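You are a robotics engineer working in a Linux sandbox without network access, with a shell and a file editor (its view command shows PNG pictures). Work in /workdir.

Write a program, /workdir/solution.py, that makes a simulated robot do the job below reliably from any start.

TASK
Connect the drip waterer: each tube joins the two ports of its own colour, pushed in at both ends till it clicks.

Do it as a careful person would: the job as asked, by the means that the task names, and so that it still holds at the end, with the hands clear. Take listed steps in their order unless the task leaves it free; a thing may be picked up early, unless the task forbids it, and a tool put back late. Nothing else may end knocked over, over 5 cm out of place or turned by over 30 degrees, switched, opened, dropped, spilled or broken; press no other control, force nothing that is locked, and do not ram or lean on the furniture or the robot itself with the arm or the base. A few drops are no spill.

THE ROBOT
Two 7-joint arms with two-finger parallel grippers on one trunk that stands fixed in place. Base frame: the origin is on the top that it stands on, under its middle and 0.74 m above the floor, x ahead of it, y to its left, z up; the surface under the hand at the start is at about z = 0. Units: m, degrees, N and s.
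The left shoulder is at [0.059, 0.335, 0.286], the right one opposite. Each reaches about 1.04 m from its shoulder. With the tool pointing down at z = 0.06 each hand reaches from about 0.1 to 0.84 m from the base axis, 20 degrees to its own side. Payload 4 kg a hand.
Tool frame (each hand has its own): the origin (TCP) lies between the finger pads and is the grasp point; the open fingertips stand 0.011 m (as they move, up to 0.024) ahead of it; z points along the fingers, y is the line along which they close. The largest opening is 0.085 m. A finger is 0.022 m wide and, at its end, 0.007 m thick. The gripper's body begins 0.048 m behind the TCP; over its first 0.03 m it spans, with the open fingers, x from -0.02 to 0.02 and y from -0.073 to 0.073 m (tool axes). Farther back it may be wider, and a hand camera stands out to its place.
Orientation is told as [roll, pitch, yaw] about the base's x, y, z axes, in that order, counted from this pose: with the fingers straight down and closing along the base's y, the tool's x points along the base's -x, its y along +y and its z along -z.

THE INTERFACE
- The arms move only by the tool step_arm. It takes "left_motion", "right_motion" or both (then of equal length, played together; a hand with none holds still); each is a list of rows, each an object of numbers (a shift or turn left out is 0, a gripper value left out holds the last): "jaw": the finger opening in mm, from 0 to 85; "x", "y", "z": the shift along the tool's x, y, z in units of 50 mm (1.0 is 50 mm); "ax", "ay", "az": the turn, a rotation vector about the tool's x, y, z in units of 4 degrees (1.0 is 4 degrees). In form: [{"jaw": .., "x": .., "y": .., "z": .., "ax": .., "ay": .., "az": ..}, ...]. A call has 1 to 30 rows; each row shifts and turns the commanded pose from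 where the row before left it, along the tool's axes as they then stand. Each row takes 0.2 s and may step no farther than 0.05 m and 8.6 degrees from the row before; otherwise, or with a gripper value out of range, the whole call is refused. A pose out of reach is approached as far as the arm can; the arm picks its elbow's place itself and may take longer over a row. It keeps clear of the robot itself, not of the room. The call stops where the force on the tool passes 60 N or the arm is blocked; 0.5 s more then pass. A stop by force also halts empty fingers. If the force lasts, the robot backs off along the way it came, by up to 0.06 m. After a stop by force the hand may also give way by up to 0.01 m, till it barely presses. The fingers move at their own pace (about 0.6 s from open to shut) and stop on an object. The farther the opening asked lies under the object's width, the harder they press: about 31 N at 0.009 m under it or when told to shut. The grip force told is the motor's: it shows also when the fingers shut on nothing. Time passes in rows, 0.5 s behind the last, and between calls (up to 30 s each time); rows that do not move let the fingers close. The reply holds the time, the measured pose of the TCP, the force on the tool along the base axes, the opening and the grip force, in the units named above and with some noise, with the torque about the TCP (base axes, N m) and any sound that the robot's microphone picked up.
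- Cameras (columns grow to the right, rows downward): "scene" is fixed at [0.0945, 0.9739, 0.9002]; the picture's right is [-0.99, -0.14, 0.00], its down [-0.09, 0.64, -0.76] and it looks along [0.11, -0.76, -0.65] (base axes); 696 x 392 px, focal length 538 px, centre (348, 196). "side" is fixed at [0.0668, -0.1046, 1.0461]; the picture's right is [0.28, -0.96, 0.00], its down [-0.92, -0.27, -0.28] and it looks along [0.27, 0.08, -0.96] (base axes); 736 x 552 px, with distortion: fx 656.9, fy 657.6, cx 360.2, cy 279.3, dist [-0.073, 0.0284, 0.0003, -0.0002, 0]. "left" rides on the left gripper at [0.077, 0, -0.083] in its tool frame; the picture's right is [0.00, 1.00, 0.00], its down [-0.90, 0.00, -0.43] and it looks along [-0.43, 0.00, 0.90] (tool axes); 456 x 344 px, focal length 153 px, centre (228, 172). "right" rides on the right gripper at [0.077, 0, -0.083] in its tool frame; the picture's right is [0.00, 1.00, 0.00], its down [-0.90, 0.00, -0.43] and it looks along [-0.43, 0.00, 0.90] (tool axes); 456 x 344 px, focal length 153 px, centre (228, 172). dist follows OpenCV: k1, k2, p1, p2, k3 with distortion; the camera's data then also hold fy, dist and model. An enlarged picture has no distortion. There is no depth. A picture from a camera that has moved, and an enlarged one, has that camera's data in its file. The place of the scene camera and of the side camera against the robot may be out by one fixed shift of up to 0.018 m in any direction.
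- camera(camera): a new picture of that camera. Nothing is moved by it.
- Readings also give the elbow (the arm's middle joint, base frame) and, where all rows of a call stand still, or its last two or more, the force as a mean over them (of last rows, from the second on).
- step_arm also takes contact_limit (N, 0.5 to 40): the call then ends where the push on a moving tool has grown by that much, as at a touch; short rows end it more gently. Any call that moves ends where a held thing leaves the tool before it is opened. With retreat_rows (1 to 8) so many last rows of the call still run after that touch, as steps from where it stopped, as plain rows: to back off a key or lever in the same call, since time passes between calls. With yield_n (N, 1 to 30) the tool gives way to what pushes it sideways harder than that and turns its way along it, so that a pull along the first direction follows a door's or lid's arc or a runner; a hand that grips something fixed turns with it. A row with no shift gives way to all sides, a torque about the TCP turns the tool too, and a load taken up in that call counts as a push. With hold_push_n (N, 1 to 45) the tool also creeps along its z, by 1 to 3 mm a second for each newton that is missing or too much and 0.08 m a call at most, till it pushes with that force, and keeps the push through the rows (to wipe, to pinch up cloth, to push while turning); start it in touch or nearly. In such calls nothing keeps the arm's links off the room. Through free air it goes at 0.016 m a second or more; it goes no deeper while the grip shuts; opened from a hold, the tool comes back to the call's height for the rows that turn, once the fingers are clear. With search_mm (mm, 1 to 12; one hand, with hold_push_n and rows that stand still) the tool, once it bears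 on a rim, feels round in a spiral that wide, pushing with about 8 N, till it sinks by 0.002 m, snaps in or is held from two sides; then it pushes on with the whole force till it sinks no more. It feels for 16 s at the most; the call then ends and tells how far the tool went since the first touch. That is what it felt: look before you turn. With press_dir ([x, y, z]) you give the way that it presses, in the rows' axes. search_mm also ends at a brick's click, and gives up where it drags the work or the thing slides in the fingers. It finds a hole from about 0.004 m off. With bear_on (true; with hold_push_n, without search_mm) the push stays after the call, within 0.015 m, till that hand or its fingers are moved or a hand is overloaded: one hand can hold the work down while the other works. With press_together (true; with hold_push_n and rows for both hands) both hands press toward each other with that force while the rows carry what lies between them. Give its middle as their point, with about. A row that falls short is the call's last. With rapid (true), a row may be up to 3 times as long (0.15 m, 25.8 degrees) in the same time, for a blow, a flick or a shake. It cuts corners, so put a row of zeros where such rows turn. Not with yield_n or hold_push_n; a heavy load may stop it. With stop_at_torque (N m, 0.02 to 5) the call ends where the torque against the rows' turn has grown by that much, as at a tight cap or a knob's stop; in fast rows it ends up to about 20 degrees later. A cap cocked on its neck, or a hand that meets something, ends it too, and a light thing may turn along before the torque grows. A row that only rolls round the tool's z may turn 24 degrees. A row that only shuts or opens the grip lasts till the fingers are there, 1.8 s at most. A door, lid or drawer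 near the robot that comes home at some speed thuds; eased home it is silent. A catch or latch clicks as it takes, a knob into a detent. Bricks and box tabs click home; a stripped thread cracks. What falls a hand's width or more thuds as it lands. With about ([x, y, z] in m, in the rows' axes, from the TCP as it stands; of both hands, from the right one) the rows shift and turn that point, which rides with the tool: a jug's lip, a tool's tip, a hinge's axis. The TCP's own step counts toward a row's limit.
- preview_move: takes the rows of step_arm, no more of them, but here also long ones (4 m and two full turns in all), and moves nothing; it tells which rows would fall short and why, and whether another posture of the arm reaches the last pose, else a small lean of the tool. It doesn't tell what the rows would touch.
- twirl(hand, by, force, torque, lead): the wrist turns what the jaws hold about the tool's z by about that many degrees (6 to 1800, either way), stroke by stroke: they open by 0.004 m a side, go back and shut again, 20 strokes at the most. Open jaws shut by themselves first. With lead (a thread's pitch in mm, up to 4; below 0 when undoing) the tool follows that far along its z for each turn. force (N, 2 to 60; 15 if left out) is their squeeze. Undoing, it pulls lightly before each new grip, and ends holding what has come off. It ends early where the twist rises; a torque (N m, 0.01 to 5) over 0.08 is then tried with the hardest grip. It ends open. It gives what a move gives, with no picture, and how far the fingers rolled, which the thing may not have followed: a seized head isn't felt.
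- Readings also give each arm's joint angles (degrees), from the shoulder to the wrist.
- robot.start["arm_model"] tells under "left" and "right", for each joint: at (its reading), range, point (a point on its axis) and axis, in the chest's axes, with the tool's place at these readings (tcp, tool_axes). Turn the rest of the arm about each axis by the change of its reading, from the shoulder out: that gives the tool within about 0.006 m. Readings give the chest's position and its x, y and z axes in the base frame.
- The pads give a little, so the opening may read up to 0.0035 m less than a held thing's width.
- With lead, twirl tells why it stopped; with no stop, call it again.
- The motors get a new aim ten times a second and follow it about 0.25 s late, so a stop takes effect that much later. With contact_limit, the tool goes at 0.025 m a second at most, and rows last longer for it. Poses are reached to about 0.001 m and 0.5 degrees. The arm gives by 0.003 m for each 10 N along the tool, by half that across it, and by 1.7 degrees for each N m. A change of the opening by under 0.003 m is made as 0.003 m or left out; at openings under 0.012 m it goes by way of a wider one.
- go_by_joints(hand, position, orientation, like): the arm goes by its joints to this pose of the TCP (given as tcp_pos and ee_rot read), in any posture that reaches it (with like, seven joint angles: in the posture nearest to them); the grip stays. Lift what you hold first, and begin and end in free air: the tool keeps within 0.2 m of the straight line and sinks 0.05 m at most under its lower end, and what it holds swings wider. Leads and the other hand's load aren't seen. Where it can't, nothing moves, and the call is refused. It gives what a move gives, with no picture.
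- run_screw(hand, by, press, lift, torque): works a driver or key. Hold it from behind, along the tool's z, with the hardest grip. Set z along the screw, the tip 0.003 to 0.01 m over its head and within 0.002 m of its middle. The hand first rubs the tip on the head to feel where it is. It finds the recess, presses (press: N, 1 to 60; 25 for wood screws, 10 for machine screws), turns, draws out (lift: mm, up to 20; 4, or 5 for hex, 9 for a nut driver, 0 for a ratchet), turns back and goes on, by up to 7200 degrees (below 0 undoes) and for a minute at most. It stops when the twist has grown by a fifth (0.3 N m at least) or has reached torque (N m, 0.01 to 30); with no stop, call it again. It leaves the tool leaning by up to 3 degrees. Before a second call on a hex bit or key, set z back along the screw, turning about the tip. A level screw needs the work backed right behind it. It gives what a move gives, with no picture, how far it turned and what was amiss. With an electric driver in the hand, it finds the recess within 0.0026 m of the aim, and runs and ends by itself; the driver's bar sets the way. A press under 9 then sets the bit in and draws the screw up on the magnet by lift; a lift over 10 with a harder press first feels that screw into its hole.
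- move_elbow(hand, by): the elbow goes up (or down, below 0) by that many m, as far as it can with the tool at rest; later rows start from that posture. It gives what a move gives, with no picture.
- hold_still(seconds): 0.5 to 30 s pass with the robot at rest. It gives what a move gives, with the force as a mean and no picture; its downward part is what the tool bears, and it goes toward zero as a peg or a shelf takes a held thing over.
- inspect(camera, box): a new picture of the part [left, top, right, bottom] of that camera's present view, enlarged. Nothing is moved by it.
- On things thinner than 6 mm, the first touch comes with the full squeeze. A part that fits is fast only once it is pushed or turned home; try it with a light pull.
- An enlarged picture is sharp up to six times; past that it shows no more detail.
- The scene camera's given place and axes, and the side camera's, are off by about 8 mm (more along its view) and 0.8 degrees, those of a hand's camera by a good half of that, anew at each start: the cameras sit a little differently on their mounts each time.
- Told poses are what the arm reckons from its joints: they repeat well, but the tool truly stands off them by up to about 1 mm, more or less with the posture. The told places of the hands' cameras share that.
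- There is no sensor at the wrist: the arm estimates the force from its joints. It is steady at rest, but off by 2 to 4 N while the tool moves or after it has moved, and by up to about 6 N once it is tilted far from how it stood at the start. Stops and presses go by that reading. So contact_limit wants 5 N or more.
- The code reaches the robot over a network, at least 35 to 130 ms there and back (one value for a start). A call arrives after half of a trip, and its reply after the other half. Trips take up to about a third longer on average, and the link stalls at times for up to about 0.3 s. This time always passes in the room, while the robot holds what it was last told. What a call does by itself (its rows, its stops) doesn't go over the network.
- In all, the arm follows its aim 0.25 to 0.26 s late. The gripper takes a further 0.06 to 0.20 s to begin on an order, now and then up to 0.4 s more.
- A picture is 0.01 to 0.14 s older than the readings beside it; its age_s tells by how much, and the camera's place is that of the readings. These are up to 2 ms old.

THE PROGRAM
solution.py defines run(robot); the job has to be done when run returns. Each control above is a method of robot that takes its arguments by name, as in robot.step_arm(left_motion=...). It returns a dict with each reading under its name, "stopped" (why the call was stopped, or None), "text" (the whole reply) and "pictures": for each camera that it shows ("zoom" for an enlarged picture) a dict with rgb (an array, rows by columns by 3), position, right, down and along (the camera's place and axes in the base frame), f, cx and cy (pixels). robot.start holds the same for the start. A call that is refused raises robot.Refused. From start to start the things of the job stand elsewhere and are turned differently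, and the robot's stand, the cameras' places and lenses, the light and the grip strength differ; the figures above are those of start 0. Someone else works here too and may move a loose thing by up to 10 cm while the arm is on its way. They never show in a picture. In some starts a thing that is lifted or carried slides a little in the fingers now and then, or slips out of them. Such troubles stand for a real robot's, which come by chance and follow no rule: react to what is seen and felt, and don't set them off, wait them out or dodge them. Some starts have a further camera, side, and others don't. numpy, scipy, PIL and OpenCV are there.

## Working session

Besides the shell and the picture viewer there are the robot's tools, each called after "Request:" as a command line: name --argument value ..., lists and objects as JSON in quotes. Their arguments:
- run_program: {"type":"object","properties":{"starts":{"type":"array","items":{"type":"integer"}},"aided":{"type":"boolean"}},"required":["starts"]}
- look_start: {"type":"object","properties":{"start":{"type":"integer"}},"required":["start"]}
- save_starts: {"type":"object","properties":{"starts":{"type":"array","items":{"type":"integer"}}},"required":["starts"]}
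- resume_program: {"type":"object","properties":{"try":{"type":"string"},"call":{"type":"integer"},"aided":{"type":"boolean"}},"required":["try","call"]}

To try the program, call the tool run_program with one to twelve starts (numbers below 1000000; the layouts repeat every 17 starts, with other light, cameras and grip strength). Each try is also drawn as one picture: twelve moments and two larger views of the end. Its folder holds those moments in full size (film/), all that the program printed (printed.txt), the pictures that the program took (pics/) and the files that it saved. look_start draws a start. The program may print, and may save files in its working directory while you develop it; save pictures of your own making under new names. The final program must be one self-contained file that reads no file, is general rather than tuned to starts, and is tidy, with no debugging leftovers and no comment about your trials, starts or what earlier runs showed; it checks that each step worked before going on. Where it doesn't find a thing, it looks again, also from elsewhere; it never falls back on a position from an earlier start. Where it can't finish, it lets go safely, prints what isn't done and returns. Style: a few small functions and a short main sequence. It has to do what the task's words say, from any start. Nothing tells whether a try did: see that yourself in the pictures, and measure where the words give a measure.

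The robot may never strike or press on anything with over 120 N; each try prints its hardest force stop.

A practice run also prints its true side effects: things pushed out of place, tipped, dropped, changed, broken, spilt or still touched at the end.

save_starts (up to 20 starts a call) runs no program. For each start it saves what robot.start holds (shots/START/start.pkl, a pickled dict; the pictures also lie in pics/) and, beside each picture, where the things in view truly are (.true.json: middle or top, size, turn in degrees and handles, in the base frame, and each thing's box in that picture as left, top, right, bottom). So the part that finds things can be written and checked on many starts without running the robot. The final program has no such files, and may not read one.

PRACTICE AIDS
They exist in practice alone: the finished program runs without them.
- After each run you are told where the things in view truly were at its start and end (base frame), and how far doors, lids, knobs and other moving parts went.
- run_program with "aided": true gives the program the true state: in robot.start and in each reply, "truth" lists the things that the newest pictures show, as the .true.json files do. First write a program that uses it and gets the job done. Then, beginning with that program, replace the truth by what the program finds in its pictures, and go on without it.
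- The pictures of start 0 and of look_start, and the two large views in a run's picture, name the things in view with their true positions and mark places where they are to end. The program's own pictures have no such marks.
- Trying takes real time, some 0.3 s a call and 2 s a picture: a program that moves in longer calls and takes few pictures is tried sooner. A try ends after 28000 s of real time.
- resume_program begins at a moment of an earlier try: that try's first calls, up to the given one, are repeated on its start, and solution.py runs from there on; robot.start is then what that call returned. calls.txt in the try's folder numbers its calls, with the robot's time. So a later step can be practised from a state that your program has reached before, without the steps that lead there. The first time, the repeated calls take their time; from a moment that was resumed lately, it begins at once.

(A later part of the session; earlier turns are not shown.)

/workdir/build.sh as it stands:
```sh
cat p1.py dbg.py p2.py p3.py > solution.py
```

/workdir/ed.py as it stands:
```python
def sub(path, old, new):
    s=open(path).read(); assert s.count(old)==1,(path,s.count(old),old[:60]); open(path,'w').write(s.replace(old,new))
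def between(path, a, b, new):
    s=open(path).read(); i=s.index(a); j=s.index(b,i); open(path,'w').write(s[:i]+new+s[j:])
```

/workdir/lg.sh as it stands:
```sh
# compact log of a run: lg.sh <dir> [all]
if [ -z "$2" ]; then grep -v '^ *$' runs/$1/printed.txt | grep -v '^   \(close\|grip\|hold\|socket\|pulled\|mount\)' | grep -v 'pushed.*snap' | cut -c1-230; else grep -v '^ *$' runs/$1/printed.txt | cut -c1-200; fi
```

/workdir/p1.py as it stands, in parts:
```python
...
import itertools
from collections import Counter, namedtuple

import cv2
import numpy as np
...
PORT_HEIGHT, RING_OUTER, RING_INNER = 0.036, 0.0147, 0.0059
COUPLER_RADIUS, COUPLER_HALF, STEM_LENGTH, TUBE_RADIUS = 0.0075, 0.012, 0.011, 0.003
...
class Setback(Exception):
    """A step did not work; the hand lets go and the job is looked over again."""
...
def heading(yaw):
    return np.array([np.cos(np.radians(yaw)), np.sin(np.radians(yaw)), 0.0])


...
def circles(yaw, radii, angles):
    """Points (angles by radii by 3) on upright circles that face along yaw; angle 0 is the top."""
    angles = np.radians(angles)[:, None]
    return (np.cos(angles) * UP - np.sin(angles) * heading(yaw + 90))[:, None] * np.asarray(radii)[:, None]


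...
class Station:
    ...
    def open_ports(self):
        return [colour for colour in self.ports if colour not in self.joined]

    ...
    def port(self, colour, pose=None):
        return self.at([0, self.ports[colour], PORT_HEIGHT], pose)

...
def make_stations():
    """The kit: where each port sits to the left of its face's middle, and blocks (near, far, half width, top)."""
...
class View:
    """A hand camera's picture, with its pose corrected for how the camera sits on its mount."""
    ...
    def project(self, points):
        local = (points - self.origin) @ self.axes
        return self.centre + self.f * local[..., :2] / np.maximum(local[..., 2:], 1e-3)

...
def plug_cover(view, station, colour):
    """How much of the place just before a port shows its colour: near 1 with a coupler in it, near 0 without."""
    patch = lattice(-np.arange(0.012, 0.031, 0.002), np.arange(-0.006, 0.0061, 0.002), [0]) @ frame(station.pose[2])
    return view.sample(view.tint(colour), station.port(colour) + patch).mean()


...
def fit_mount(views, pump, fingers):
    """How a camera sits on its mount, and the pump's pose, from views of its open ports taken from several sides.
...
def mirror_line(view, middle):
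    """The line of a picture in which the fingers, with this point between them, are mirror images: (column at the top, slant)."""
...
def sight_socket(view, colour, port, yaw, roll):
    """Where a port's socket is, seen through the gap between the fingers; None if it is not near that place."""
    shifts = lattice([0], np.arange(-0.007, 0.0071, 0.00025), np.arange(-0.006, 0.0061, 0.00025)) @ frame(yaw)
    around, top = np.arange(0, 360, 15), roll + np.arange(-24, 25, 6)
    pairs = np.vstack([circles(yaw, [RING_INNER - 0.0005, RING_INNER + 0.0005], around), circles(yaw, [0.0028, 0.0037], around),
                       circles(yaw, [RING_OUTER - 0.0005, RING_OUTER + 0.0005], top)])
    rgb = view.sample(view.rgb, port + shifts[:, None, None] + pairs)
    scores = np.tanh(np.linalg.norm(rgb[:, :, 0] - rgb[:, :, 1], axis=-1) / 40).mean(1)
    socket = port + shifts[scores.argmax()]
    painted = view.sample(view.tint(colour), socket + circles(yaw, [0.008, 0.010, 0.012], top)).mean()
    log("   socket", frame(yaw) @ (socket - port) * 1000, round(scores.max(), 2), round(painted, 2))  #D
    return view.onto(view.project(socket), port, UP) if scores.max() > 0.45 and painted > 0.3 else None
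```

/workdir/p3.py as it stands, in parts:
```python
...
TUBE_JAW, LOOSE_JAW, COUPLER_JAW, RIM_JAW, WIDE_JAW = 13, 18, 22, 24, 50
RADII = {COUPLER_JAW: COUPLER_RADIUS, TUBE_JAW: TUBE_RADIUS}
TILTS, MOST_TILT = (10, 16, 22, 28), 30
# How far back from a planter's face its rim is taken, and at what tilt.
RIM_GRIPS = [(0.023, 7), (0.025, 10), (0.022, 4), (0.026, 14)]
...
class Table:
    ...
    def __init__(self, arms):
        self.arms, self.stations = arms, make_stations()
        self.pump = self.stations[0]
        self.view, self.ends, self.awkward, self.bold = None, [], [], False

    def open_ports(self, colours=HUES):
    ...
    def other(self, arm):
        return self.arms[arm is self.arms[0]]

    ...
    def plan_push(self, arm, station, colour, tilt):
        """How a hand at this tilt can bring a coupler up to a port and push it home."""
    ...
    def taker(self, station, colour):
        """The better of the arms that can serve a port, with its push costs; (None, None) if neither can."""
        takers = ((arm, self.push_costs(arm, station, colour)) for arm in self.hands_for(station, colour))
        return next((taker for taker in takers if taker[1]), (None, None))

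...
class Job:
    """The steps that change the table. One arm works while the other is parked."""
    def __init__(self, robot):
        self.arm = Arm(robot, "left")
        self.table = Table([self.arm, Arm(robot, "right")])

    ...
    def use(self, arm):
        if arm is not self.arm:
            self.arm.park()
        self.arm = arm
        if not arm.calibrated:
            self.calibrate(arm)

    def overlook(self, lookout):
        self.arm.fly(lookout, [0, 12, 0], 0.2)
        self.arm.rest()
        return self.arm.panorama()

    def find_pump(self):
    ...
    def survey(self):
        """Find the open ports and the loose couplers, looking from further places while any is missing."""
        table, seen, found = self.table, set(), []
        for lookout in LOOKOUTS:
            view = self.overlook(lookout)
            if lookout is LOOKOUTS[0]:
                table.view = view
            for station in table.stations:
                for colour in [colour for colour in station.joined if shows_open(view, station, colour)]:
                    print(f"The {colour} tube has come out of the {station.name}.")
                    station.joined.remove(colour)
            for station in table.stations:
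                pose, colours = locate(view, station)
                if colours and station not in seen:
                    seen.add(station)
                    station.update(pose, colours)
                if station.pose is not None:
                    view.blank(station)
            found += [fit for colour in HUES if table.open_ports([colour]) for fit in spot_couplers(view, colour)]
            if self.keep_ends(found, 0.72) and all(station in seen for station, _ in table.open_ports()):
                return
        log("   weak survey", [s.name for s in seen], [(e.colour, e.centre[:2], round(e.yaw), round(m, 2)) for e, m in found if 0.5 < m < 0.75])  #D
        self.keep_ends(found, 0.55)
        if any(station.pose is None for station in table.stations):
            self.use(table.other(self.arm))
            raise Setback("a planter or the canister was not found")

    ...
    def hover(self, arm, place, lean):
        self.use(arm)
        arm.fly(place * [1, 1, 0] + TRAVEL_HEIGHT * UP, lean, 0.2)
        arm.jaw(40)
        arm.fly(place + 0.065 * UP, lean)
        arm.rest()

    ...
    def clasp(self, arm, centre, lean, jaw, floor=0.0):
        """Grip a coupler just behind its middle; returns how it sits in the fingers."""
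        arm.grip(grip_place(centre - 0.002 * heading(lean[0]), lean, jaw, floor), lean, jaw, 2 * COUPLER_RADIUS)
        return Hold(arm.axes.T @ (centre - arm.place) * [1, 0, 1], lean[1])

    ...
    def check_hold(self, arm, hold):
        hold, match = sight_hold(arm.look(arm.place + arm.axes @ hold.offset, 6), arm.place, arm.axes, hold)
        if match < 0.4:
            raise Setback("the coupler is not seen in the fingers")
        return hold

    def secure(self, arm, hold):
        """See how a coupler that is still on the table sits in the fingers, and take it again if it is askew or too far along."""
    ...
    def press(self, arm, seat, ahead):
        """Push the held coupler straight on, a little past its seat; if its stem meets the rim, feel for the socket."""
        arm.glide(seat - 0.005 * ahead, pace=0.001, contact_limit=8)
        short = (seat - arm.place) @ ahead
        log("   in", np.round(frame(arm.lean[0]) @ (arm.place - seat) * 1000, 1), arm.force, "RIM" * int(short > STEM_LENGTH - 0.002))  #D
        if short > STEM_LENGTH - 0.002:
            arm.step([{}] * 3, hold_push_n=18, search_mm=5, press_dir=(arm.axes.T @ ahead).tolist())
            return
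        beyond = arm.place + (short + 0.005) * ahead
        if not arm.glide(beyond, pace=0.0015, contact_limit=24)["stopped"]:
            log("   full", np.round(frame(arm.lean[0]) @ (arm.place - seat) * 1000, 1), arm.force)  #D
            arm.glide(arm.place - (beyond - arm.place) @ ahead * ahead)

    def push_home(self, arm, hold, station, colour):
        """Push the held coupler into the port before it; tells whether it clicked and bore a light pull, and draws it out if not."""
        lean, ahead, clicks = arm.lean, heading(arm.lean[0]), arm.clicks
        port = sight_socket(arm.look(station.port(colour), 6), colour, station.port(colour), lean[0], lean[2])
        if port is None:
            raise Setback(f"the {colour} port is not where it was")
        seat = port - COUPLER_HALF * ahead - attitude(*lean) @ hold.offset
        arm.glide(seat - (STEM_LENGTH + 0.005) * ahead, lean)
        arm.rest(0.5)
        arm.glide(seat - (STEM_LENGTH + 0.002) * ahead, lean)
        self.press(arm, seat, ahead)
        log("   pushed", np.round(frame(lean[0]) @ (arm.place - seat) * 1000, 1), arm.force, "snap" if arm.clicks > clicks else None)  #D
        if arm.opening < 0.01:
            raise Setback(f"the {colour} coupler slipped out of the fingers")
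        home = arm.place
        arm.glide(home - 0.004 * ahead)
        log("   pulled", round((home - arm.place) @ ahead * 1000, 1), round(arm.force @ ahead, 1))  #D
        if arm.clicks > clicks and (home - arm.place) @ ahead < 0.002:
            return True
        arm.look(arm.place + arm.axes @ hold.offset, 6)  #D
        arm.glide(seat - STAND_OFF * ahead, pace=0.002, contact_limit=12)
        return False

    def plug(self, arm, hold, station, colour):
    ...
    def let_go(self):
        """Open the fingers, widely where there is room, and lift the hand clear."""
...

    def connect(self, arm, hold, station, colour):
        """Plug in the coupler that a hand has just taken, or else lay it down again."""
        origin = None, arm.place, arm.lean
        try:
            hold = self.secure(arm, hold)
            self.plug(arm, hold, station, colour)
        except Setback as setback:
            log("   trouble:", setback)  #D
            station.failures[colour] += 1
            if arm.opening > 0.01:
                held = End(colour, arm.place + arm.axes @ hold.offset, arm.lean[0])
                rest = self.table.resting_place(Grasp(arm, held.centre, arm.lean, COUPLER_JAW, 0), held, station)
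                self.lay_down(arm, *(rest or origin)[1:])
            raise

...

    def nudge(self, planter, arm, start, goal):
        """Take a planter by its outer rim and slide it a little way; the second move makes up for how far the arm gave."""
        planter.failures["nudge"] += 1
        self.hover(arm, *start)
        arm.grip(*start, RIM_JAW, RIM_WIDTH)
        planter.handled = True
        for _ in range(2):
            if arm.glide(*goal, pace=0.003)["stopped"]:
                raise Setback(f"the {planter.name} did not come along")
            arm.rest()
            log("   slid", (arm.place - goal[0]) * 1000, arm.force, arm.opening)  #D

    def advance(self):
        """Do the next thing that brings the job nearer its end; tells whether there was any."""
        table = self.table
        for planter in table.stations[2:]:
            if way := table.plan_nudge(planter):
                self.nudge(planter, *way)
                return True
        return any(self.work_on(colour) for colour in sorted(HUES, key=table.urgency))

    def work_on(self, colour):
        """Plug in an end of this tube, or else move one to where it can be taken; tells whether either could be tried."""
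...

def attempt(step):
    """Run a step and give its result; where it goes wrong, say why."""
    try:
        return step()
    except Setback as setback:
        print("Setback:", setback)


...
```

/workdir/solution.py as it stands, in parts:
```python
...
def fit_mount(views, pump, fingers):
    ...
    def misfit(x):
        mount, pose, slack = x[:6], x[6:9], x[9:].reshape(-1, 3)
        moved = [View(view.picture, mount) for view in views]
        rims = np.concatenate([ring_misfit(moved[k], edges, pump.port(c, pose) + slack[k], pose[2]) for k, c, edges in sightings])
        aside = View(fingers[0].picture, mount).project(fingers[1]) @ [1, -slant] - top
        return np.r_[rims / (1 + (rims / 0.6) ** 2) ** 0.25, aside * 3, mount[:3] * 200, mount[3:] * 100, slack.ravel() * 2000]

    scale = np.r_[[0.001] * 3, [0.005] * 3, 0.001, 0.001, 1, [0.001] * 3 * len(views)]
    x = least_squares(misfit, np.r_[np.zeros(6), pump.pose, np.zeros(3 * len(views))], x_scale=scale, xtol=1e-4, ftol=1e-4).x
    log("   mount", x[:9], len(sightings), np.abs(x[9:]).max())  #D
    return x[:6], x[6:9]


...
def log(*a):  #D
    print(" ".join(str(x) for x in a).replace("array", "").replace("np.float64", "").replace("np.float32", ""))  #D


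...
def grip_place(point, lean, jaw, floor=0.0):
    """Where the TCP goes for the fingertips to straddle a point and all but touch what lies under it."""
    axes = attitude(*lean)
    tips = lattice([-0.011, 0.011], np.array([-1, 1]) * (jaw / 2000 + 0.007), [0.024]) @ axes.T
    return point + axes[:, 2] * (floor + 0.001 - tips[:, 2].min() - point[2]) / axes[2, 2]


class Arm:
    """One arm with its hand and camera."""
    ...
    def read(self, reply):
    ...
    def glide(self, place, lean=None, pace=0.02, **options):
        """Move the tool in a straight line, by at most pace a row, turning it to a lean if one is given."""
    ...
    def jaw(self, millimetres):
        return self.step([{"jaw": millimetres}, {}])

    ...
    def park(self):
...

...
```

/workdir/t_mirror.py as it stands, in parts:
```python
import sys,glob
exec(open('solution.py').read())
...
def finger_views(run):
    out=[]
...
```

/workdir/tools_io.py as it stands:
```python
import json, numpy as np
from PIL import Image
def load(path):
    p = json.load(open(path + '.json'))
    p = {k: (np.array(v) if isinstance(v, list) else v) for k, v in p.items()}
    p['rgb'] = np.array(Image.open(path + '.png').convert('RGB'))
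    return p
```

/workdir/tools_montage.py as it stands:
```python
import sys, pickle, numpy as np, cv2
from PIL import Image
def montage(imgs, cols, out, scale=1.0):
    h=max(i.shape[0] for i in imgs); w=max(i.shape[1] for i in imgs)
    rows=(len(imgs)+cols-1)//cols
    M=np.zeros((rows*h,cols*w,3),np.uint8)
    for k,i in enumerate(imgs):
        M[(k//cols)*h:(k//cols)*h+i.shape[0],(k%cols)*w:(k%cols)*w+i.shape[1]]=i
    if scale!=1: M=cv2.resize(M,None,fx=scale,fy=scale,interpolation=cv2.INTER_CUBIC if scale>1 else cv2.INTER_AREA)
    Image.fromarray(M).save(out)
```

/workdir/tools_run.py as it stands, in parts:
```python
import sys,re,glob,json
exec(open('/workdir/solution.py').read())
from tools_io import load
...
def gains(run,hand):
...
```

```bash
cd /workdir && grep mount runs/021_start94/printed.txt; grep -h -B8 'pulled 1.8\|pulled 1.0' runs/021*/printed.txt | cut -c1-110; for s in 96 98; do grep -B7 -A8 'pushed.*None' runs/021_start$s/printed.txt | cut -c1-100; done; grep -h -B3 -A1 RIM runs/021*/printed.txt | grep 'socket\|RIM\|pushed' | cut -c1-80
```

```text
   mount [-0.0059  0.0026  0.0009 -0.0041  0.0008  0.0105  0.4796 -0.0544  0.1287] 24 0.00022295830383152986
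   mount [-0.0076 -0.0015  0.005  -0.0055 -0.0145  0.0144  0.483  -0.0588 -1.1454] 20 0.0016600876185545884
   grip 0.0148 [-0.2  0.2 -0.1] [ 0.6 -1.5  2.8]
   hold [0.2 0.2 0.8 1.2 0.3] 0.86
   hold [-0.4 -0.9 -0.9  1.1 -0.2] 0.81
   socket [0.   0.25 0.  ] 0.93 1.0
     > stopped in row 9 (right hand): the force on the tool changed by as much as was a None [ 0.4486 -0.054  
   in [-6.4  0.2 -0.2] [-1.6 -0.9  0.5] 
   full [-0.  -0.1  0.1] [-10.   -2.5   6.3]
   pushed [-0.1 -0.1  0. ] [-1.4 -1.1  2.6] snap
   pulled 1.0 6.7
--
   close [-0.1197 -0.7192] -0.2 0.96
   grip 0.0152 [ 0.1 -0.8 -0.1] [ 0.6  2.4 -1.1]
   hold [ 0.1 -0.8  0.4 -5.8  0.2] 0.75
   hold [ 0.4  0.1 -0.  -2.1 -0.3] 0.81
   socket [ 0.   -1.    0.25] 0.85 1.0
   in [-6.8  0.5 -0.2] [-4.1  2.4  3.4] 
   full [-4.   0.3 -1.9] [-19.9   0.3   7.1]
   pushed [-4.3  0.4 -2.2] [-4.1  1.6  1.1] None
   pulled 1.8 2.8
   close [-3.6636  0.6019] -3.9 0.96
   grip 0.0148 [-0.2 -0.4 -0.5] [-2.4  0.5  1.7]
   hold [ 1.2 -1.1 -0.2 -0.9  7.1] 0.74
   hold [-0.1  0.3  0.2  0.2  0.4] 0.83
   socket [ 0.    0.   -0.25] 0.83 1.0
     > stopped in row 9 (right hand): the force on the tool changed by as much as was a None [ 0.487
   in [-9.9  0.4  1.3] [-4.1  1.7  3.2] RIM
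   pushed [-4.5 -0.1  1.5] [-2.   0.9  0.9] None
   pulled 4.6 -2.1
   hold [ 0.2 -0.  -0.  -0.7 -2.1] 0.84
   socket [ 0.    0.   -0.25] 0.87 1.0
   in [-7.3 -0.1  0.2] [-6.8  1.4  4.9] 
   full [0.6 0.3 0.4] [-13.3   1.6   7.4]
   pushed [0.5 0.3 0.2] [-5.2  1.8  4.3] snap
   pulled 0.1 1.7
connect green [ 0.45   -0.4206] to right planter right [-82.  22.   0.]
   close [-0.1197 -0.7192] -0.2 0.96
   grip 0.0152 [ 0.1 -0.8 -0.1] [ 0.6  2.4 -1.1]
   hold [ 0.1 -0.8  0.4 -5.8  0.2] 0.75
   hold [ 0.4  0.1 -0.  -2.1 -0.3] 0.81
   socket [ 0.   -1.    0.25] 0.85 1.0
   in [-6.8  0.5 -0.2] [-4.1  2.4  3.4] 
   full [-4.   0.3 -1.9] [-19.9   0.3   7.1]
   pushed [-4.3  0.4 -2.2] [-4.1  1.6  1.1] None
   pulled 1.8 2.8
   hold [ 0.1  0.1 -0.4 -1.3 -2.6] 0.85
   socket [ 0. -1.  0.] 0.83 1.0
   in [-7.1  0.1 -0.4] [-5.6  1.7  2.1] 
   full [ 0.7  0.2 -1.1] [-12.4   1.9   5. ]
   pushed [ 0.6  0.2 -1.2] [-5.   2.   2.8] snap
   pulled 0.2 3.9
connect red [ 0.2638 -0.1062] to pump right [-105.   16.    0.]
   socket [0.   0.75 0.25] 0.86 1.0
   in [-9.1  0.4 -0.1] [-1.5 -0.4  1.6] RIM
   pushed [0.8 0.4 0.6] [-2.3  0.8  0.1] snap
   socket [-0.   -4.25  0.75] 0.86 0.85
   in [-9.4  0.6 -0.2] [0.6 1.3 0.2] RIM
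   pushed [1.5 1.6 1. ] [-1.2  1.4  1.1] snap
   socket [ 0.    0.   -0.25] 0.83 1.0
   in [-9.9  0.4  1.3] [-4.1  1.7  3.2] RIM
   pushed [-4.5 -0.1  1.5] [-2.   0.9  0.9] None
   socket [0.   0.   0.25] 0.96 1.0
   in [-9.3  0.4  0.1] [-3.1 -2.9  1. ] RIM
   pushed [0.4 0.4 1. ] [-4.2 -2.1  0.7] snap
```

```bash
cd /workdir && cat > t_cal2.py <<'E'
from tools_run import *
from t_mirror import finger_views
from tools_montage import montage
def cal(run,k):
    f,p,tips=finger_views(run)[k]; n=int(f.split('/')[-1].split('_')[0])
    F=[g for g in sorted(glob.glob(run+'/pics/*_zoom.json'),key=lambda f:int(f.split('/')[-1].split('_')[0])) if int(g.split('/')[-1].split('_')[0])>n][:5]
    g=gains(run,k); W=lambda p:View({**p,'rgb':p['rgb'].astype(np.float32)*g},np.zeros(6))
    return W(p),tips,[W(load(x[:-5])) for x in F]
if __name__=='__main__':
    run='runs/'+sys.argv[1]; fv,tips,views=cal(run,int(sys.argv[2]))
    pump=make_stations()[0]; pump.pose=np.array([0.4795,-0.055,0]); pump.joined=set(sys.argv[3:])
    mount,pose=fit_mount(views,pump,(fv,tips))
    top_,sl=mirror_line(fv,tips); im=fv.rgb.clip(0,255).astype(np.uint8); cv2.line(im,(int(top_),0),(int(top_+sl*343),343),(0,255,0),1); L=[im]
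    for v in views:
        v=View(v.picture,mount); im=v.rgb.clip(0,255).astype(np.uint8)
        for c in pump.open_ports():
            for q in v.project(pump.port(c,pose)+circles(pose[2],[RING_OUTER],np.arange(0,360,15))).reshape(-1,2): cv2.circle(im,tuple(q.astype(int).tolist()),1,(255,0,255),-1)
        L.append(im)
    montage(L,3,'tmp/a.png',1.0)
E
sh lg.sh 021_start94 all | grep '^connect\|^shift\|mount' | head -6 | cut -c1-80; python t_cal2.py 021_start94 1 yellow
```

```text
   mount [-0.0059  0.0026  0.0009 -0.0041  0.0008  0.0105  0.4796 -0.0544  0.128
shift yellow [ 0.4339 -0.1197] 99 left [ 0.4339 -0.1197] [ 99.  10. -15.] 22 0
connect yellow [ 0.4  -0.12] to pump left [99. 10.  0.] regrip
connect yellow [ 0.4356 -0.3613] to right planter right [-47.  22.   0.]
   mount [-0.0076 -0.0015  0.005  -0.0055 -0.0145  0.0144  0.483  -0.0588 -1.145
connect white [0.3856 0.0249] to pump right [-101.   16.    0.]
   mount [-0.0082 -0.0015  0.0051 -0.0054 -0.0136  0.0141  0.483  -0.0592 -1.1303] 20 0.00170203561712792
```

View /workdir/tmp/a.png

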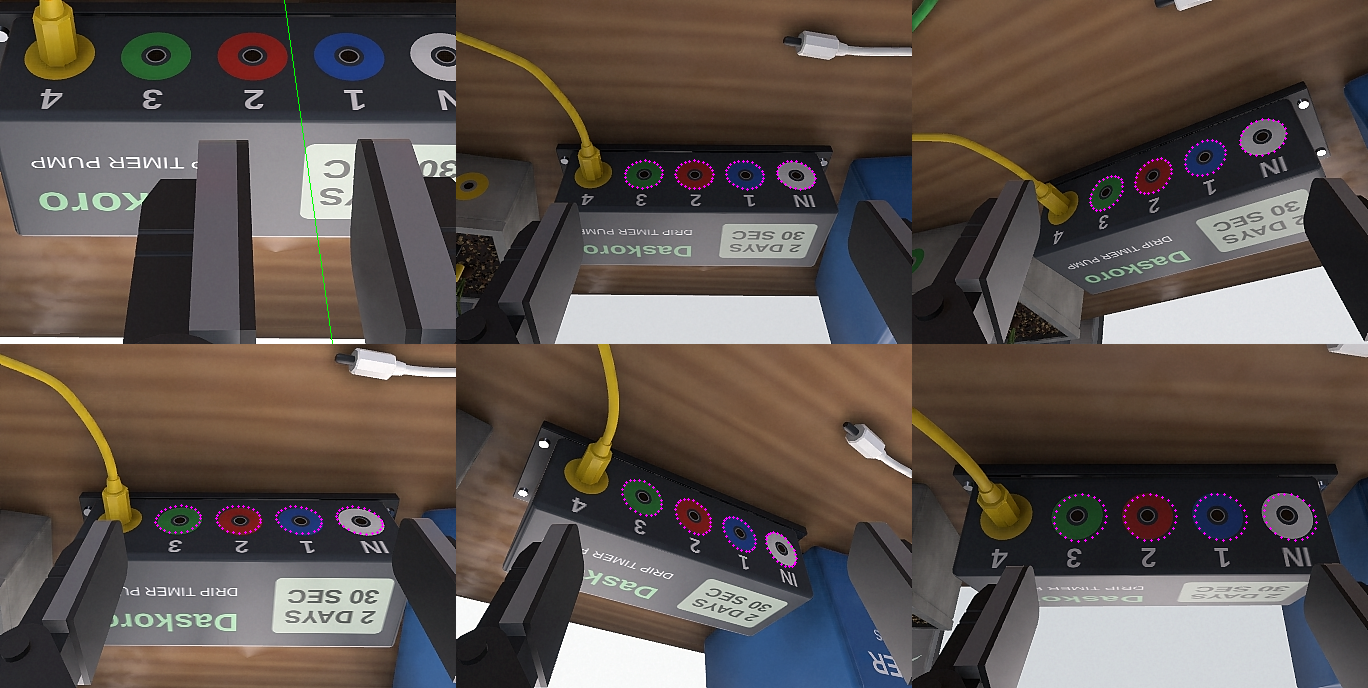

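```bash
cd /workdir && cat > tmp/t5.py <<'E'
import sys; sys.path.insert(0,'.')
import t_cal2,tools_run,inspect,time
from t_cal2 import *
src=open('solution.py').read()
fv,tips,views=cal('runs/021_start94',1)
for name,a,b in [('tight','xtol=1e-4, ftol=1e-4).x\n    log("   mount"','xtol=1e-8, ftol=1e-8).x\n    log("   mount"'),('nofinger','aside * 3','aside * 0'),('noprior','mount[:3] * 200, mount[3:] * 100','mount[:3] * 20, mount[3:] * 10'),('stiff','slack.ravel() * 2000','slack.ravel() * 20000')]:
    assert a in src; g={}; exec(src.replace(a,b).replace('np.abs(x[9:]).max())','np.round(x[9:]*1000,1))'),g)
    pump=g['make_stations']()[0]; pump.pose=np.array([0.4795,-0.055,0]); pump.joined={'yellow'}
    t=time.time(); print(name,end=' '); g['fit_mount'](views,pump,(fv,tips))
E
python tmp/t5.py; grep -h mount runs/019*/printed.txt runs/02*/printed.txt | awk '{gsub(/\[|\]/," "); printf "%.1f %.1f %.2f s%.1f | ", ($8-0.4795)*1000,($9+0.055)*1000,$10,$12*1000}'; echo; sh lg.sh 021_start94 all | grep -A6 '^connect.*right \[' | grep 'socket\|hold\|close' | cut -c1-60 | tr '\n' '|'
```

```text
tight    mount [-0.0082 -0.0015  0.0051 -0.0054 -0.0136  0.0141  0.483  -0.0592 -1.1302] 20 [ 0.3  0.3  0.2 -0.5 -0.1  0.   0.9  1.1  0.5 -0.3  0.4 -0.6 -0.5 -1.7 -0.6]
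nofinger    mount [-0.0068 -0.0015  0.0049 -0.0055 -0.0157  0.0147  0.4829 -0.0584 -1.1596] 20 [ 0.3  0.3  0.2 -0.2 -0.1  0.2  0.9  1.1  0.5 -0.5  0.4 -0.7 -0.5 -1.6 -0.6]
noprior    mount [-0.008  -0.0015  0.0051 -0.0058 -0.0147  0.0158  0.483  -0.0594 -1.2571] 20 [ 0.3  0.3  0.2 -0.5 -0.1  0.   0.9  1.   0.5 -0.2  0.4 -0.5 -0.5 -1.6 -0.6]
stiff    mount [-0.0069  0.0002  0.0053  0.002  -0.0208  0.0337  0.4826 -0.0606 -2.6635] 20 [ 0.   0.1  0.1 -0.2 -0.1 -0.2  0.2  0.1  0.1 -0.1  0.  -0.  -0.  -0.1 -0.1]
0.6 0.2 0.07 s0.3 | -0.1 0.3 0.09 s0.3 | 0.3 -0.1 -0.19 s0.3 | -0.5 -0.3 -0.18 s0.2 | 0.3 0.2 0.01 s0.3 | -0.2 0.6 0.11 s0.2 | 0.3 -0.1 -0.22 s0.2 | -0.5 -0.3 -0.12 s0.4 | -0.6 0.2 -0.09 s0.2 | -0.6 0.0 -0.10 s0.3 | 0.2 0.4 0.04 s0.2 | -0.3 0.6 0.10 s0.3 | 0.3 -0.9 -0.20 s0.2 | 1.1 -0.2 -0.17 s0.5 | 0.4 0.2 -0.07 s0.2 | -0.2 -0.8 -0.20 s0.1 | 0.3 0.1 -0.07 s0.2 | -0.3 0.3 -0.00 s0.2 | 0.1 0.6 0.13 s0.2 | 3.5 -3.8 -1.15 s1.7 | 0.9 -0.7 -0.09 s0.1 | -0.1 -0.5 -0.00 s0.3 | -0.7 0.4 0.16 s0.4 | -0.9 0.5 0.03 s0.3 | 1.1 0.1 0.09 s0.2 | -0.5 0.3 0.03 s0.3 | 
   close [-2.6758 -1.5513] -6.5 0.97|   hold [0.7 0.2 0.6 6.  0.3] 0.84|   hold [-0.4 -0.2 -0.7  6.   0.4] 0.85|   socket [ 0.   -5.25  0.  ] 0.68 0.67|   close [-0.85   -2.0574] 0.1 0.98|   hold [ 0.6 -0.1  1.2 -0.1  1. ] 0.76|   hold [-0.1 -0.  -1.1  1.6 -0.1] 0.7|   socket [ 0.    0.75 -0.25] 0.97 1.0|   close [ 0.8862 -2.6219] -1.2 0.95|   hold [ 0.2 -0.   1.2 -0.2  1. ] 0.81|   hold [ 0.3  0.8 -1.   2.4 -0.9] 0.8|   socket [-0.   -4.25  0.75] 0.86 0.85|   close [ 3.8088 -4.029 ] -1.5 0.94|   hold [0.7 0.1 0.9 5.1 0.3] 0.74|   hold [-0.4  0.8 -1.2  5.3 -0.1] 0.79|   socket [-0.  -2.5  2. ] 0.8 0.94|   close [ 1.1013 -1.5862] -1.5 0.97|   hold [ 0.4 -0.1  1.5  2.2  1.1] 0.82|   hold [-0.   0.7 -1.5  3.  -0.4] 0.83|   socket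 [-0.   -3.75  2.  ] 0.88 1.0|
```

```bash
cd /workdir && cat > tmp/e1.py <<'E'
from ed import *
sub('p1.py','np.arange(-0.007, 0.0071, 0.00025), np.arange(-0.006, 0.0061, 0.00025)','np.arange(-0.009, 0.0091, 0.00025), np.arange(-0.006, 0.0061, 0.00025)')
sub('p1.py','''from collections import Counter, namedtuple
''','''from collections import Counter, namedtuple
from contextlib import contextmanager
''')
sub('p3.py','''        self.view, self.ends, self.awkward, self.bold = None, [], [], False
''','''        self.view, self.ends, self.hanging, self.awkward, self.bold = None, [], [], [], False
''')
sub('p3.py','''                table.view = view
''','''                table.view = view
                table.hanging = [(s, c) for s, c in table.open_ports() if s.failures[c] and plug_cover(view, s, c) > 0.7]
''')
sub('p3.py','''    def nudge(self, planter, arm, start, goal):''','''    def reseat(self, station, colour, arm, tilt):
        """Pull lightly at a coupler that was left in its port, and plug it in anew unless it is fast."""
        log("reseat", colour, station.name, arm.name, tilt)  #D
        station.failures[colour] += 1
        lean, ahead = self.table.plan_push(arm, station, colour, tilt).lean, heading(station.pose[2])
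        centre, floor = station.port(colour) - (COUPLER_HALF + 0.004) * ahead, PORT_HEIGHT - COUPLER_RADIUS
        self.hover(arm, grip_place(centre, lean, COUPLER_JAW, floor), lean)
        hold, home = self.clasp(arm, centre, lean, COUPLER_JAW, floor), arm.place
        arm.glide(home - 0.02 * ahead, pace=0.001, contact_limit=9)
        log("   drew", round((home - arm.place) @ ahead * 1000, 1), arm.force)  #D
        if (home - arm.place) @ ahead < 0.002:
            station.joined.add(colour)
        else:
            arm.glide(home - 0.02 * ahead, pace=0.002, contact_limit=12)
            self.connect(arm, hold, station, colour, self.check_hold)

    def nudge(self, planter, arm, start, goal):''')
sub('p3.py','''        return any(self.work_on(colour)''','''        for station, colour in table.hanging:
            arm, costs = table.taker(station, colour)
            if arm and station.failures[colour] < 6:
                self.reseat(station, colour, arm, min(costs, key=costs.get))
                return True
        return any(self.work_on(colour)''')
sub('p3.py','''    def connect(self, arm, hold, station, colour):
        """Plug in the coupler that a hand has just taken, or else lay it down again."""
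        origin = None, arm.place, arm.lean
        try:
            hold = self.secure(arm, hold)
            self.plug(arm, hold, station, colour)''','''    def connect(self, arm, hold, station, colour):
        """Plug in the coupler that a hand has just taken, or else lay it down again."""
        origin = None, arm.place, arm.lean
        try:
            self.plug(arm, self.secure(arm, hold), station, colour)''')
sub('p3.py','''            self.connect(arm, hold, station, colour, self.check_hold)''','''            self.plug(arm, self.check_hold(arm, hold), station, colour)''')
s=open('p3.py').read(); i=s.index('def attempt(step):')
open('p3.py','w').write(s[:i]+'''@contextmanager
def setbacks_told(robot):
    try:
        yield
    except (Setback, robot.Refused) as setback:
        print("Setback:", setback)


def run(robot):
    job = Job(robot)
    for _ in range(MOST_STEPS):
        with setbacks_told(robot):
            job.let_go()
            job.look_over()
            if not job.table.open_ports() or job.idle > 2:
                break
            job.take_step()
    with setbacks_told(robot):
        job.let_go()
        job.arm.park()
    print(" " * 3100)  #D
    missing = [f"the {colour} tube is not plugged into the {station.name}" for station, colour in job.table.open_ports()]
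    print(f"Not done: {'; '.join(missing)}." if missing else "Every tube has clicked home at both ends.")
''')
sub('p3.py','''    def advance(self):''','''    def take_step(self):
        """Advance the job; where nothing can be tried, take fewer precautions next time and look with the other hand."""
        self.idle = 0 if self.advance() else self.idle + 1
        self.table.bold = self.idle > 0
        if self.idle:
            self.table.awkward.clear()
            self.use(self.table.other(self.arm))

    def advance(self):''')
sub('p3.py','''        self.arm = Arm(robot, "left")
''','''        self.arm, self.idle = Arm(robot, "left"), 0
''')
sub('p3.py','''    def overlook(self, lookout):''','''    def look_over(self):
        if self.table.pump.pose is None:
            self.find_pump()
        self.use(self.arm)
        self.survey()

    def overlook(self, lookout):''')
sub('p3.py','''TILTS, MOST_TILT = (10, 16, 22, 28), 30
''','''TILTS, MOST_TILT, MOST_STEPS = (10, 16, 22, 28), 30, 40
''')
E
PYTHONPATH=. python tmp/e1.py; sh build.sh; cp solution.py tmp/sol_022.py
# temporary practice hook: leave the 2nd coupler unlatched in its port, and overlook the 4th click
python - <<'E'
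s=open('solution.py').read()
s=s.replace('''        beyond = arm.place + (short + 0.005) * ahead
''','''        self.n = getattr(self, "n", 0) + 1
        if self.n in (2, 7):
            arm.glide(arm.place + 0.003 * ahead); arm.jaw(22); raise Setback("TEST left hanging")
        beyond = arm.place + (short + 0.005) * ahead
''').replace('''        if arm.opening < 0.01:
            raise Setback(f"the {colour} coupler slipped''','''        if getattr(self, "n", 0) == 5:
            self.n += 0.0; arm.jaw(22); raise Setback("TEST click overlooked")
        if arm.opening < 0.01:
            raise Setback(f"the {colour} coupler slipped''').replace('''            if arm.opening > 0.01:
                held''','''            if 0.018 > arm.opening > 0.01:
                held''')
open('solution.py','w').write(s)
E
python -c "exec(open('solution.py').read())"; grep -c TEST solution.py
```

```text
2
```

Request:
run_program --starts '[88]'

```text
start 88: the program ran to its end; ended at 1144 s after 769 calls; force stops 0; side effects: none; picture: runs/024_start88/film.png
truly, at the start (base frame, m): red tube middle [0.218, 0.072, 0.003]; red coupler middle [0.229, 0.352, 0.007], turned -4.0 degrees; red coupler middle [0.207, -0.207, 0.007], turned -4.0 degrees; blue tube middle [0.287, 0.074, 0.003]; blue coupler middle [0.287, 0.323, 0.007], turned -2.0 degrees; blue coupler middle [0.287, -0.175, 0.007], turned -2.0 degrees; green tube middle [0.326, -0.155, 0.004]; green coupler middle [0.319, 0.029, 0.007], turned 8.0 degrees; green coupler middle [0.337, -0.339, 0.007], turned 3.0 degrees; yellow tube middle [0.342, -0.202, 0.006]; yellow coupler middle [0.297, -0.055, 0.008], turned 98.0 degrees; yellow coupler middle [0.381, -0.351, 0.007], turned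 11.0 degrees; white tube middle [0.342, 0.243, 0.004]; white coupler middle [0.32, 0.386, 0.007], turned 8.0 degrees; white coupler middle [0.364, 0.1, 0.007], turned 7.0 degrees; water canister middle [0.614, 0.133, 0.083], turned -90.0 degrees
truly, at the end (base frame, m): red tube middle [0.404, 0.155, 0.018]; red coupler middle [0.532, 0.364, 0.036], turned 121.0 degrees; red coupler middle [0.469, -0.055, 0.036], turned 7.0 degrees; blue tube middle [0.399, 0.143, 0.016]; blue coupler middle [0.541, 0.285, 0.036], turned 96.0 degrees; blue coupler middle [0.469, -0.015, 0.036], turned 62.0 degrees; green tube middle [0.386, -0.207, 0.02]; green coupler middle [0.469, -0.095, 0.036], turned -151.0 degrees; green coupler middle [0.465, -0.32, 0.036], turned -100.0 degrees; yellow tube middle [0.395, -0.193, 0.024]; yellow coupler middle [0.469, -0.135, 0.036], turned 139.0 degrees; yellow coupler middle [0.48, -0.242, 0.036], turned -98.0 degrees; white tube middle [0.405, 0.076, 0.027]; white coupler middle [0.489, 0.133, 0.036], turned 137.0 degrees; white coupler middle [0.469, 0.025, 0.036], turned 93.0 degrees
                                                                                                                                                                                                                                                                                                                                                                                                                                                                                                                                                                                                                                                                                                                                                                                                                                                                                                                                                                                                                                                                                                                                                                                                                                                                                                          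                                                                                                                                                                                                                                                                                                                                                                                                                                                                                                                                                                                                                                                                                                                                                                                                                                                                                                                                                                                                                                                                                                                                                                                                                                               
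Every tube has clicked home at both ends.
```

```bash
cd /workdir && cp tmp/sol_022.py solution.py; sh lg.sh 022_start88 | grep -v '^   \(in\|full\|rest\|no plan\|canister\|left pl\|right pl\)\|force on the tool changed' | cut -c1-140; sh lg.sh 022_start88 all | grep -A9 '^reseat' | cut -c1-100
```

```text
grep: runs/022_start88/printed.txt: No such file or directory
grep: runs/022_start88/printed.txt: No such file or directory
```

```bash
cd /workdir; grep -c TEST solution.py; sh lg.sh 024_start88 | grep -v '^   \(in\|full\|rest\|no plan\|canister\|left pl\|right pl\)\|force on the tool changed' | cut -c1-140; sh lg.sh 024_start88 all | grep -A9 '^reseat' | cut -c1-100
```

```text
0
connect white [0.3227 0.3847] to canister left [98. 28.  0.]
connect white [0.3531 0.0009] to pump right [-60.  16.   0.]
   trouble: TEST left hanging
Setback: TEST left hanging
reseat white pump right 16
   drew 20.3 [ 1.1 -0.5  2.1]
connect yellow [ 0.3823 -0.3514] to right planter right [-79.  22.   0.]
shift yellow [ 0.2963 -0.0436] 96 left [ 0.2963 -0.0436] [96.  0.  0.] 22 0.0051
connect yellow [ 0.36 -0.02] to pump left [96. 16.  0.] regrip
   caged 5.7 -0.8 -10 0.85
   trouble: TEST click overlooked
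Setback: TEST click overlooked
   weak survey ['left planter', 'right planter', 'pump'] [('yellow', ([ 0.4514, -0.249 ]), 8, (0.62)), ('yellow', ([ 0.4634, -0.1537]), -1, 
reseat yellow pump left 16
     > None pop [ 0.4371 -0.1356  0.0565] [ 1.6 -1.1  0.3] 446.9
   drew 19.9 [ 1.6 -1.1  0.3]
connect blue [0.2889 0.3221] to left planter left [88. 28.  8.]
   trouble: TEST left hanging
Setback: TEST left hanging
     fly left [  0.5294   0.2624   0.21    18.4301  28.6821 -24.    ] strain 6.79 [-11.  14. -15. 122. -22.  15. 172.]
   weak survey ['left planter', 'right planter', 'pump'] [('blue', ([0.5512, 0.2532]), 24, (0.57))]
reseat blue left planter left 28
     fly left [  0.5402   0.2597   0.21    18.4301  28.     -24.    ] strain 5.86 [-11.  15. -15. 120. -22.  15. 172.]
Setback: the fingers shut to 0.0 mm
     fly left [  0.5273   0.263    0.21    18.4301  28.     -24.    ] strain 6.24 [-14.  14. -18. 122. -21.  15. 172.]
   nudge options [(18, (0.82)), (14, (0.87)), (10, (0.48)), (6, (0.44)), (2, (0.48)), (-2, (0.6)), (-6, (0.71))]
   nudge from [ 0.56    0.2968 18.4301] to [0.5471 0.3274 6.4301] [18.  7.  0.]
   slid [  2.2633 -10.9397   0.9383] [  1.1 -14.6   4.9] 0.0108
   slid [ 2.7633 -1.1397  1.0383] [  7.4 -15.2   5.2] 0.0092
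connect blue [ 0.2852 -0.1282] to pump right [-93.  16.   0.]
shift blue [0.5358 0.2688] 42 left [0.4389 0.1906] [27. 10.  0.] 13 0
connect blue [0.4031 0.1585] to left planter right [27. 16.  0.]
     fly right [ 0.5246  0.2836  0.21    6.6941 16.5331  0.    ] strain 1.97 [ 58.  70.   7.   5.   6.  92. 131.]
connect green [ 0.3329 -0.4078] to right planter right [-109.   22.    0.]
connect green [ 0.3167 -0.0338] to pump left [92. 16.  0.]
connect red [ 0.2078 -0.2056] to pump right [-92.  28.   0.]
shift red [0.2308 0.3424] 87 left [0.2308 0.3424] [87. 10. 15.] 22 0
connect red [0.32 0.3 ] to left planter left [87. 28.  0.] regrip
   caged 4.3 -0.5 -10 0.82
Every tube has clicked home at both ends.
reseat white pump right 16
   grip 0.016 [-0.   0.1 -0.2] [-1.7 -0.8  2. ]
   drew 20.3 [ 1.1 -0.5  2.1]
   hold [-2.8 -0.3 -0.2 13.1 -3.3] 0.54
   hold [-0.1  0.3  0.4 12.9  0. ] 0.6
   socket [ 0.    0.25 -0.75] 0.99 1.0
   in [-6.6 -0.3  0.3] [-5.5 -1.4 -1.6] 
   full [ 1.7 -0.2  0.3] [-10.6  -0.6   1.1]
   pushed [ 1.7 -0.2  0.2] [-6.4  0.  -0.1] snap
   pulled 0.2 1.6
--
reseat yellow pump left 16
   grip 0.0148 [ 0.3 -0.5  0.4] [ 1.5 -1.2  0.9]
     > None pop [ 0.4371 -0.1356  0.0565] [ 1.6 -1.1  0.3] 446.9
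   drew 19.9 [ 1.6 -1.1  0.3]
   hold [ 1.4  2.  -0.2 -0.3  0.7] 0.81
   hold [ 0.3  0.6  0.1 -0.2 -0.3] 0.82
   socket [-0.  -0.5 -0.5] 0.99 1.0
   in [-6.1  0.  -0.1] [-3.5  1.2  2.1] 
   full [ 0.4  0.  -0.1] [-9.6  3.3  3.8]
   pushed [ 0.3  0.1 -0.2] [-2.4  0.   1.6] snap
--
reseat blue left planter left 28
     fly left [  0.5402   0.2597   0.21    18.4301  28.     -24.    ] strain 5.86 [-11.  15. -15. 12
   grip 0.0 [ 0.1  0.2 -0.4] [-1.7  0.3  2.1]
Setback: the fingers shut to 0.0 mm
     fly left [  0.5273   0.263    0.21    18.4301  28.     -24.    ] strain 6.24 [-14.  14. -18. 12
   nudge options [(18, (0.82)), (14, (0.87)), (10, (0.48)), (6, (0.44)), (2, (0.48)), (-2, (0.6)), (
   nudge from [ 0.56    0.2968 18.4301] to [0.5471 0.3274 6.4301] [18.  7.  0.]
   grip 0.0088 [ 0.3 -0.1  0.6] [1.2 0.8 5.1]
   slid [  2.2633 -10.9397   0.9383] [  1.1 -14.6   4.9] 0.0108
   slid [ 2.7633 -1.1397  1.0383] [  7.4 -15.2   5.2] 0.0092
```

```bash
cd /workdir && cat > tmp/e1.py <<'E'
from ed import *
between('p3.py','    def reseat(self','    def nudge(self','''    def reseat(self, station, colour, arm, tilt):
        """Draw out a coupler that was left in its port without a click, and plug it in anew."""
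        log("reseat", colour, station.name, arm.name, tilt)  #D
        station.failures[colour] += 1
        lean, ahead = self.table.plan_push(arm, station, colour, tilt).lean, heading(station.pose[2])
        centre, floor = station.port(colour) - (COUPLER_HALF + 0.004) * ahead, PORT_HEIGHT - COUPLER_RADIUS
        self.hover(arm, grip_place(centre, lean, COUPLER_JAW, floor), lean)
        hold = self.clasp(arm, centre, lean, COUPLER_JAW, floor)
        if arm.glide(arm.place - 0.02 * ahead, pace=0.001, contact_limit=15)["stopped"]:
            raise Setback(f"the {colour} coupler did not come out of the {station.name}")
        self.plug(arm, self.check_hold(arm, hold), station, colour)

''')
sub('p3.py','''            if arm and station.failures[colour] < 6:''','''            if arm and station.failures[colour] % 4 < 3:''')
E
PYTHONPATH=. python tmp/e1.py; sed -i 's/if arm and station.failures\[colour\] % 4 < 3:/if arm and station.failures[colour] < 5:/' p3.py; sh build.sh; python -c "exec(open('solution.py').read())"; cp solution.py tmp/sol_025.py
cat > sm.sh <<'E'
# short summary of the runs with this number
for d in runs/$1_*; do r=${d#runs/}; echo "== $r rim $(grep -c RIM $d/printed.txt)"; sh lg.sh $r | grep -v '^   \(in\|full\|rest\|no plan\|canister\|left pl\|right pl\|route\|slid\|nudge opt\|caged\|trouble\)\|^connect\|force on the tool changed\|fly \|^Every' | cut -c1-${2:-110}; grep SOMEONE $d/printed.txt; done
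E
```

```text
(no output)
```

Request:
run_program --starts '[87,89,92,95,97,101,103,110,219]'

```text
start 87: the program ran to its end; ended at 1827 s after 1314 calls; force stops 0; side effects: none; picture: runs/025_start87/film.png
truly, at the start (base frame, m): red tube middle [0.286, 0.124, 0.003]; red coupler middle [0.341, 0.398, 0.007], turned -13.0 degrees; red coupler middle [0.231, -0.15, 0.007], turned -13.0 degrees; blue tube middle [0.414, -0.04, 0.003]; blue coupler middle [0.418, 0.209, 0.007], turned -3.0 degrees; blue coupler middle [0.409, -0.29, 0.007], turned -3.0 degrees; green tube middle [0.443, -0.046, 0.004]; green coupler middle [0.43, 0.138, 0.007], turned 3.0 degrees; green coupler middle [0.457, -0.23, 0.007], turned 3.0 degrees; yellow tube middle [0.378, -0.216, 0.004]; yellow coupler middle [0.375, -0.061, 0.007], turned 0.0 degrees; yellow coupler middle [0.382, -0.37, 0.007], turned 0.0 degrees; white tube middle [0.383, 0.171, 0.004]; white coupler middle [0.379, 0.315, 0.007], turned 0.0 degrees; white coupler middle [0.386, 0.027, 0.007], turned 0.0 degrees; water canister middle [0.607, 0.143, 0.083], turned -97.0 degrees
truly, at the end (base frame, m): red tube middle [0.363, 0.146, 0.017]; red coupler middle [0.461, 0.355, 0.036], turned -93.0 degrees; red coupler middle [0.469, -0.055, 0.036], turned -88.0 degrees; blue tube middle [0.359, 0.125, 0.016]; blue coupler middle [0.465, 0.275, 0.036], turned -79.0 degrees; blue coupler middle [0.469, -0.015, 0.036], turned -56.0 degrees; green tube middle [0.429, -0.209, 0.017]; green coupler middle [0.469, -0.095, 0.036], turned -168.0 degrees; green coupler middle [0.547, -0.299, 0.036], turned -91.0 degrees; yellow tube middle [0.445, -0.207, 0.024]; yellow coupler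 middle [0.469, -0.134, 0.035], turned 166.0 degrees; yellow coupler middle [0.552, -0.221, 0.036], turned -88.0 degrees; white tube middle [0.404, 0.091, 0.026]; white coupler middle [0.482, 0.158, 0.036], turned -96.0 degrees; white coupler middle [0.469, 0.025, 0.036], turned 36.0 degrees
                                                                                                                                                                                                                                                                                                                                                                                                                                                                                                                                                                                                                                                                                                                                                                                                                                                                                                                                                                                                                                                                                                                                                                                                                                                                                                                                                                                                                                                                                                                                                                                                                                                                                                                                                                                                                                                                                                                                                                                                                                                                                                                                                                                           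                                                                                                                                                                                                                                                                                                                                                              
Every tube has clicked home at both ends.

start 89: the program ran to its end; ended at 879 s after 636 calls; force stops 0; side effects: none; picture: runs/025_start89/film.png
truly, at the start (base frame, m): red tube middle [0.235, -0.008, 0.003]; red coupler middle [0.217, 0.271, 0.007], turned 2.0 degrees; red coupler middle [0.252, -0.287, 0.007], turned 1.0 degrees; blue tube middle [0.395, 0.083, 0.006]; blue coupler middle [0.329, 0.317, 0.008], turned 117.0 degrees; blue coupler middle [0.447, -0.156, 0.008], turned 112.0 degrees; green tube middle [0.347, -0.22, 0.004]; green coupler middle [0.305, -0.041, 0.007], turned 12.0 degrees; green coupler middle [0.391, -0.4, 0.007], turned 12.0 degrees; yellow tube middle [0.412, -0.128, 0.004]; yellow coupler middle [0.417, 0.026, 0.007], turned 1.0 degrees; yellow coupler middle [0.408, -0.282, 0.007], turned -1.0 degrees; white tube middle [0.366, 0.242, 0.004]; white coupler middle [0.384, 0.383, 0.007], turned 0.0 degrees; white coupler middle [0.335, 0.102, 0.007], turned -9.0 degrees; water canister middle [0.554, 0.139, 0.083], turned -95.0 degrees
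truly, at the end (base frame, m): red tube middle [0.339, 0.129, 0.013]; red coupler middle [0.409, 0.351, 0.036], turned -77.0 degrees; red coupler middle [0.469, -0.055, 0.036], turned 6.0 degrees; blue tube middle [0.358, 0.106, 0.025]; blue coupler middle [0.431, 0.274, 0.036], turned 106.0 degrees; blue coupler middle [0.469, -0.015, 0.036], turned 90.0 degrees; green tube middle [0.391, -0.216, 0.027]; green coupler middle [0.469, -0.095, 0.036], turned -133.0 degrees; green coupler middle [0.468, -0.333, 0.036], turned -89.0 degrees; yellow tube middle [0.395, -0.186, 0.019]; yellow coupler middle [0.469, -0.135, 0.036], turned -83.0 degrees; yellow coupler middle [0.468, -0.253, 0.036], turned 87.0 degrees; white tube middle [0.379, 0.08, 0.025]; white coupler middle [0.429, 0.151, 0.036], turned -97.0 degrees; white coupler middle [0.469, 0.025, 0.036], turned 88.0 degrees
                                                                                                                                                                                                                                                                                                                                                                                                                                                                                                                                                                                                                                                                                                                                                                                                                                                                                                                                                                                                                                                                                                                                                                                                                                                                                                                                                                                                                                                                                                                                                                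                                                                                                                                                                                                                                                                                                                                                                                                                                                                                                                                                                                                                                                                                                                                                                                                                                                                                                                                                                                         
Every tube has clicked home at both ends.

start 92: the program ran to its end; ended at 951 s after 618 calls; force stops 0; side effects: none; picture: runs/025_start92/film.png
truly, at the start (base frame, m): red tube middle [0.19, 0.05, 0.003]; red coupler middle [0.142, 0.326, 0.007], turned 8.0 degrees; red coupler middle [0.238, -0.225, 0.007], turned 8.0 degrees; blue tube middle [0.366, 0.148, 0.003]; blue coupler middle [0.424, 0.391, 0.007], turned -15.0 degrees; blue coupler middle [0.308, -0.095, 0.007], turned -16.0 degrees; green tube middle [0.425, -0.081, 0.004]; green coupler middle [0.418, 0.103, 0.007], turned 1.0 degrees; green coupler middle [0.433, -0.265, 0.007], turned 1.0 degrees; yellow tube middle [0.387, -0.214, 0.004]; yellow coupler middle [0.386, -0.059, 0.007], turned -1.0 degrees; yellow coupler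 middle [0.388, -0.368, 0.007], turned -1.0 degrees; white tube middle [0.309, 0.151, 0.004]; white coupler middle [0.313, 0.296, 0.007], turned -3.0 degrees; white coupler middle [0.305, 0.007, 0.007], turned -3.0 degrees; water canister middle [0.57, 0.152, 0.083], turned -88.0 degrees
truly, at the end (base frame, m): red tube middle [0.37, 0.14, 0.018]; red coupler middle [0.48, 0.35, 0.036], turned -79.0 degrees; red coupler middle [0.469, -0.055, 0.036], turned -6.0 degrees; blue tube middle [0.371, 0.125, 0.015]; blue coupler middle [0.496, 0.272, 0.036], turned 101.0 degrees; blue coupler middle [0.469, -0.015, 0.036], turned -18.0 degrees; green tube middle [0.42, -0.202, 0.018]; green coupler middle [0.469, -0.095, 0.036], turned -91.0 degrees; green coupler middle [0.536, -0.283, 0.036], turned -94.0 degrees; yellow tube middle [0.436, -0.192, 0.021]; yellow coupler middle [0.469, -0.135, 0.036], turned 169.0 degrees; yellow coupler middle [0.546, -0.204, 0.036], turned -58.0 degrees; white tube middle [0.385, 0.076, 0.026]; white coupler middle [0.445, 0.148, 0.036], turned -90.0 degrees; white coupler middle [0.469, 0.025, 0.036], turned 86.0 degrees
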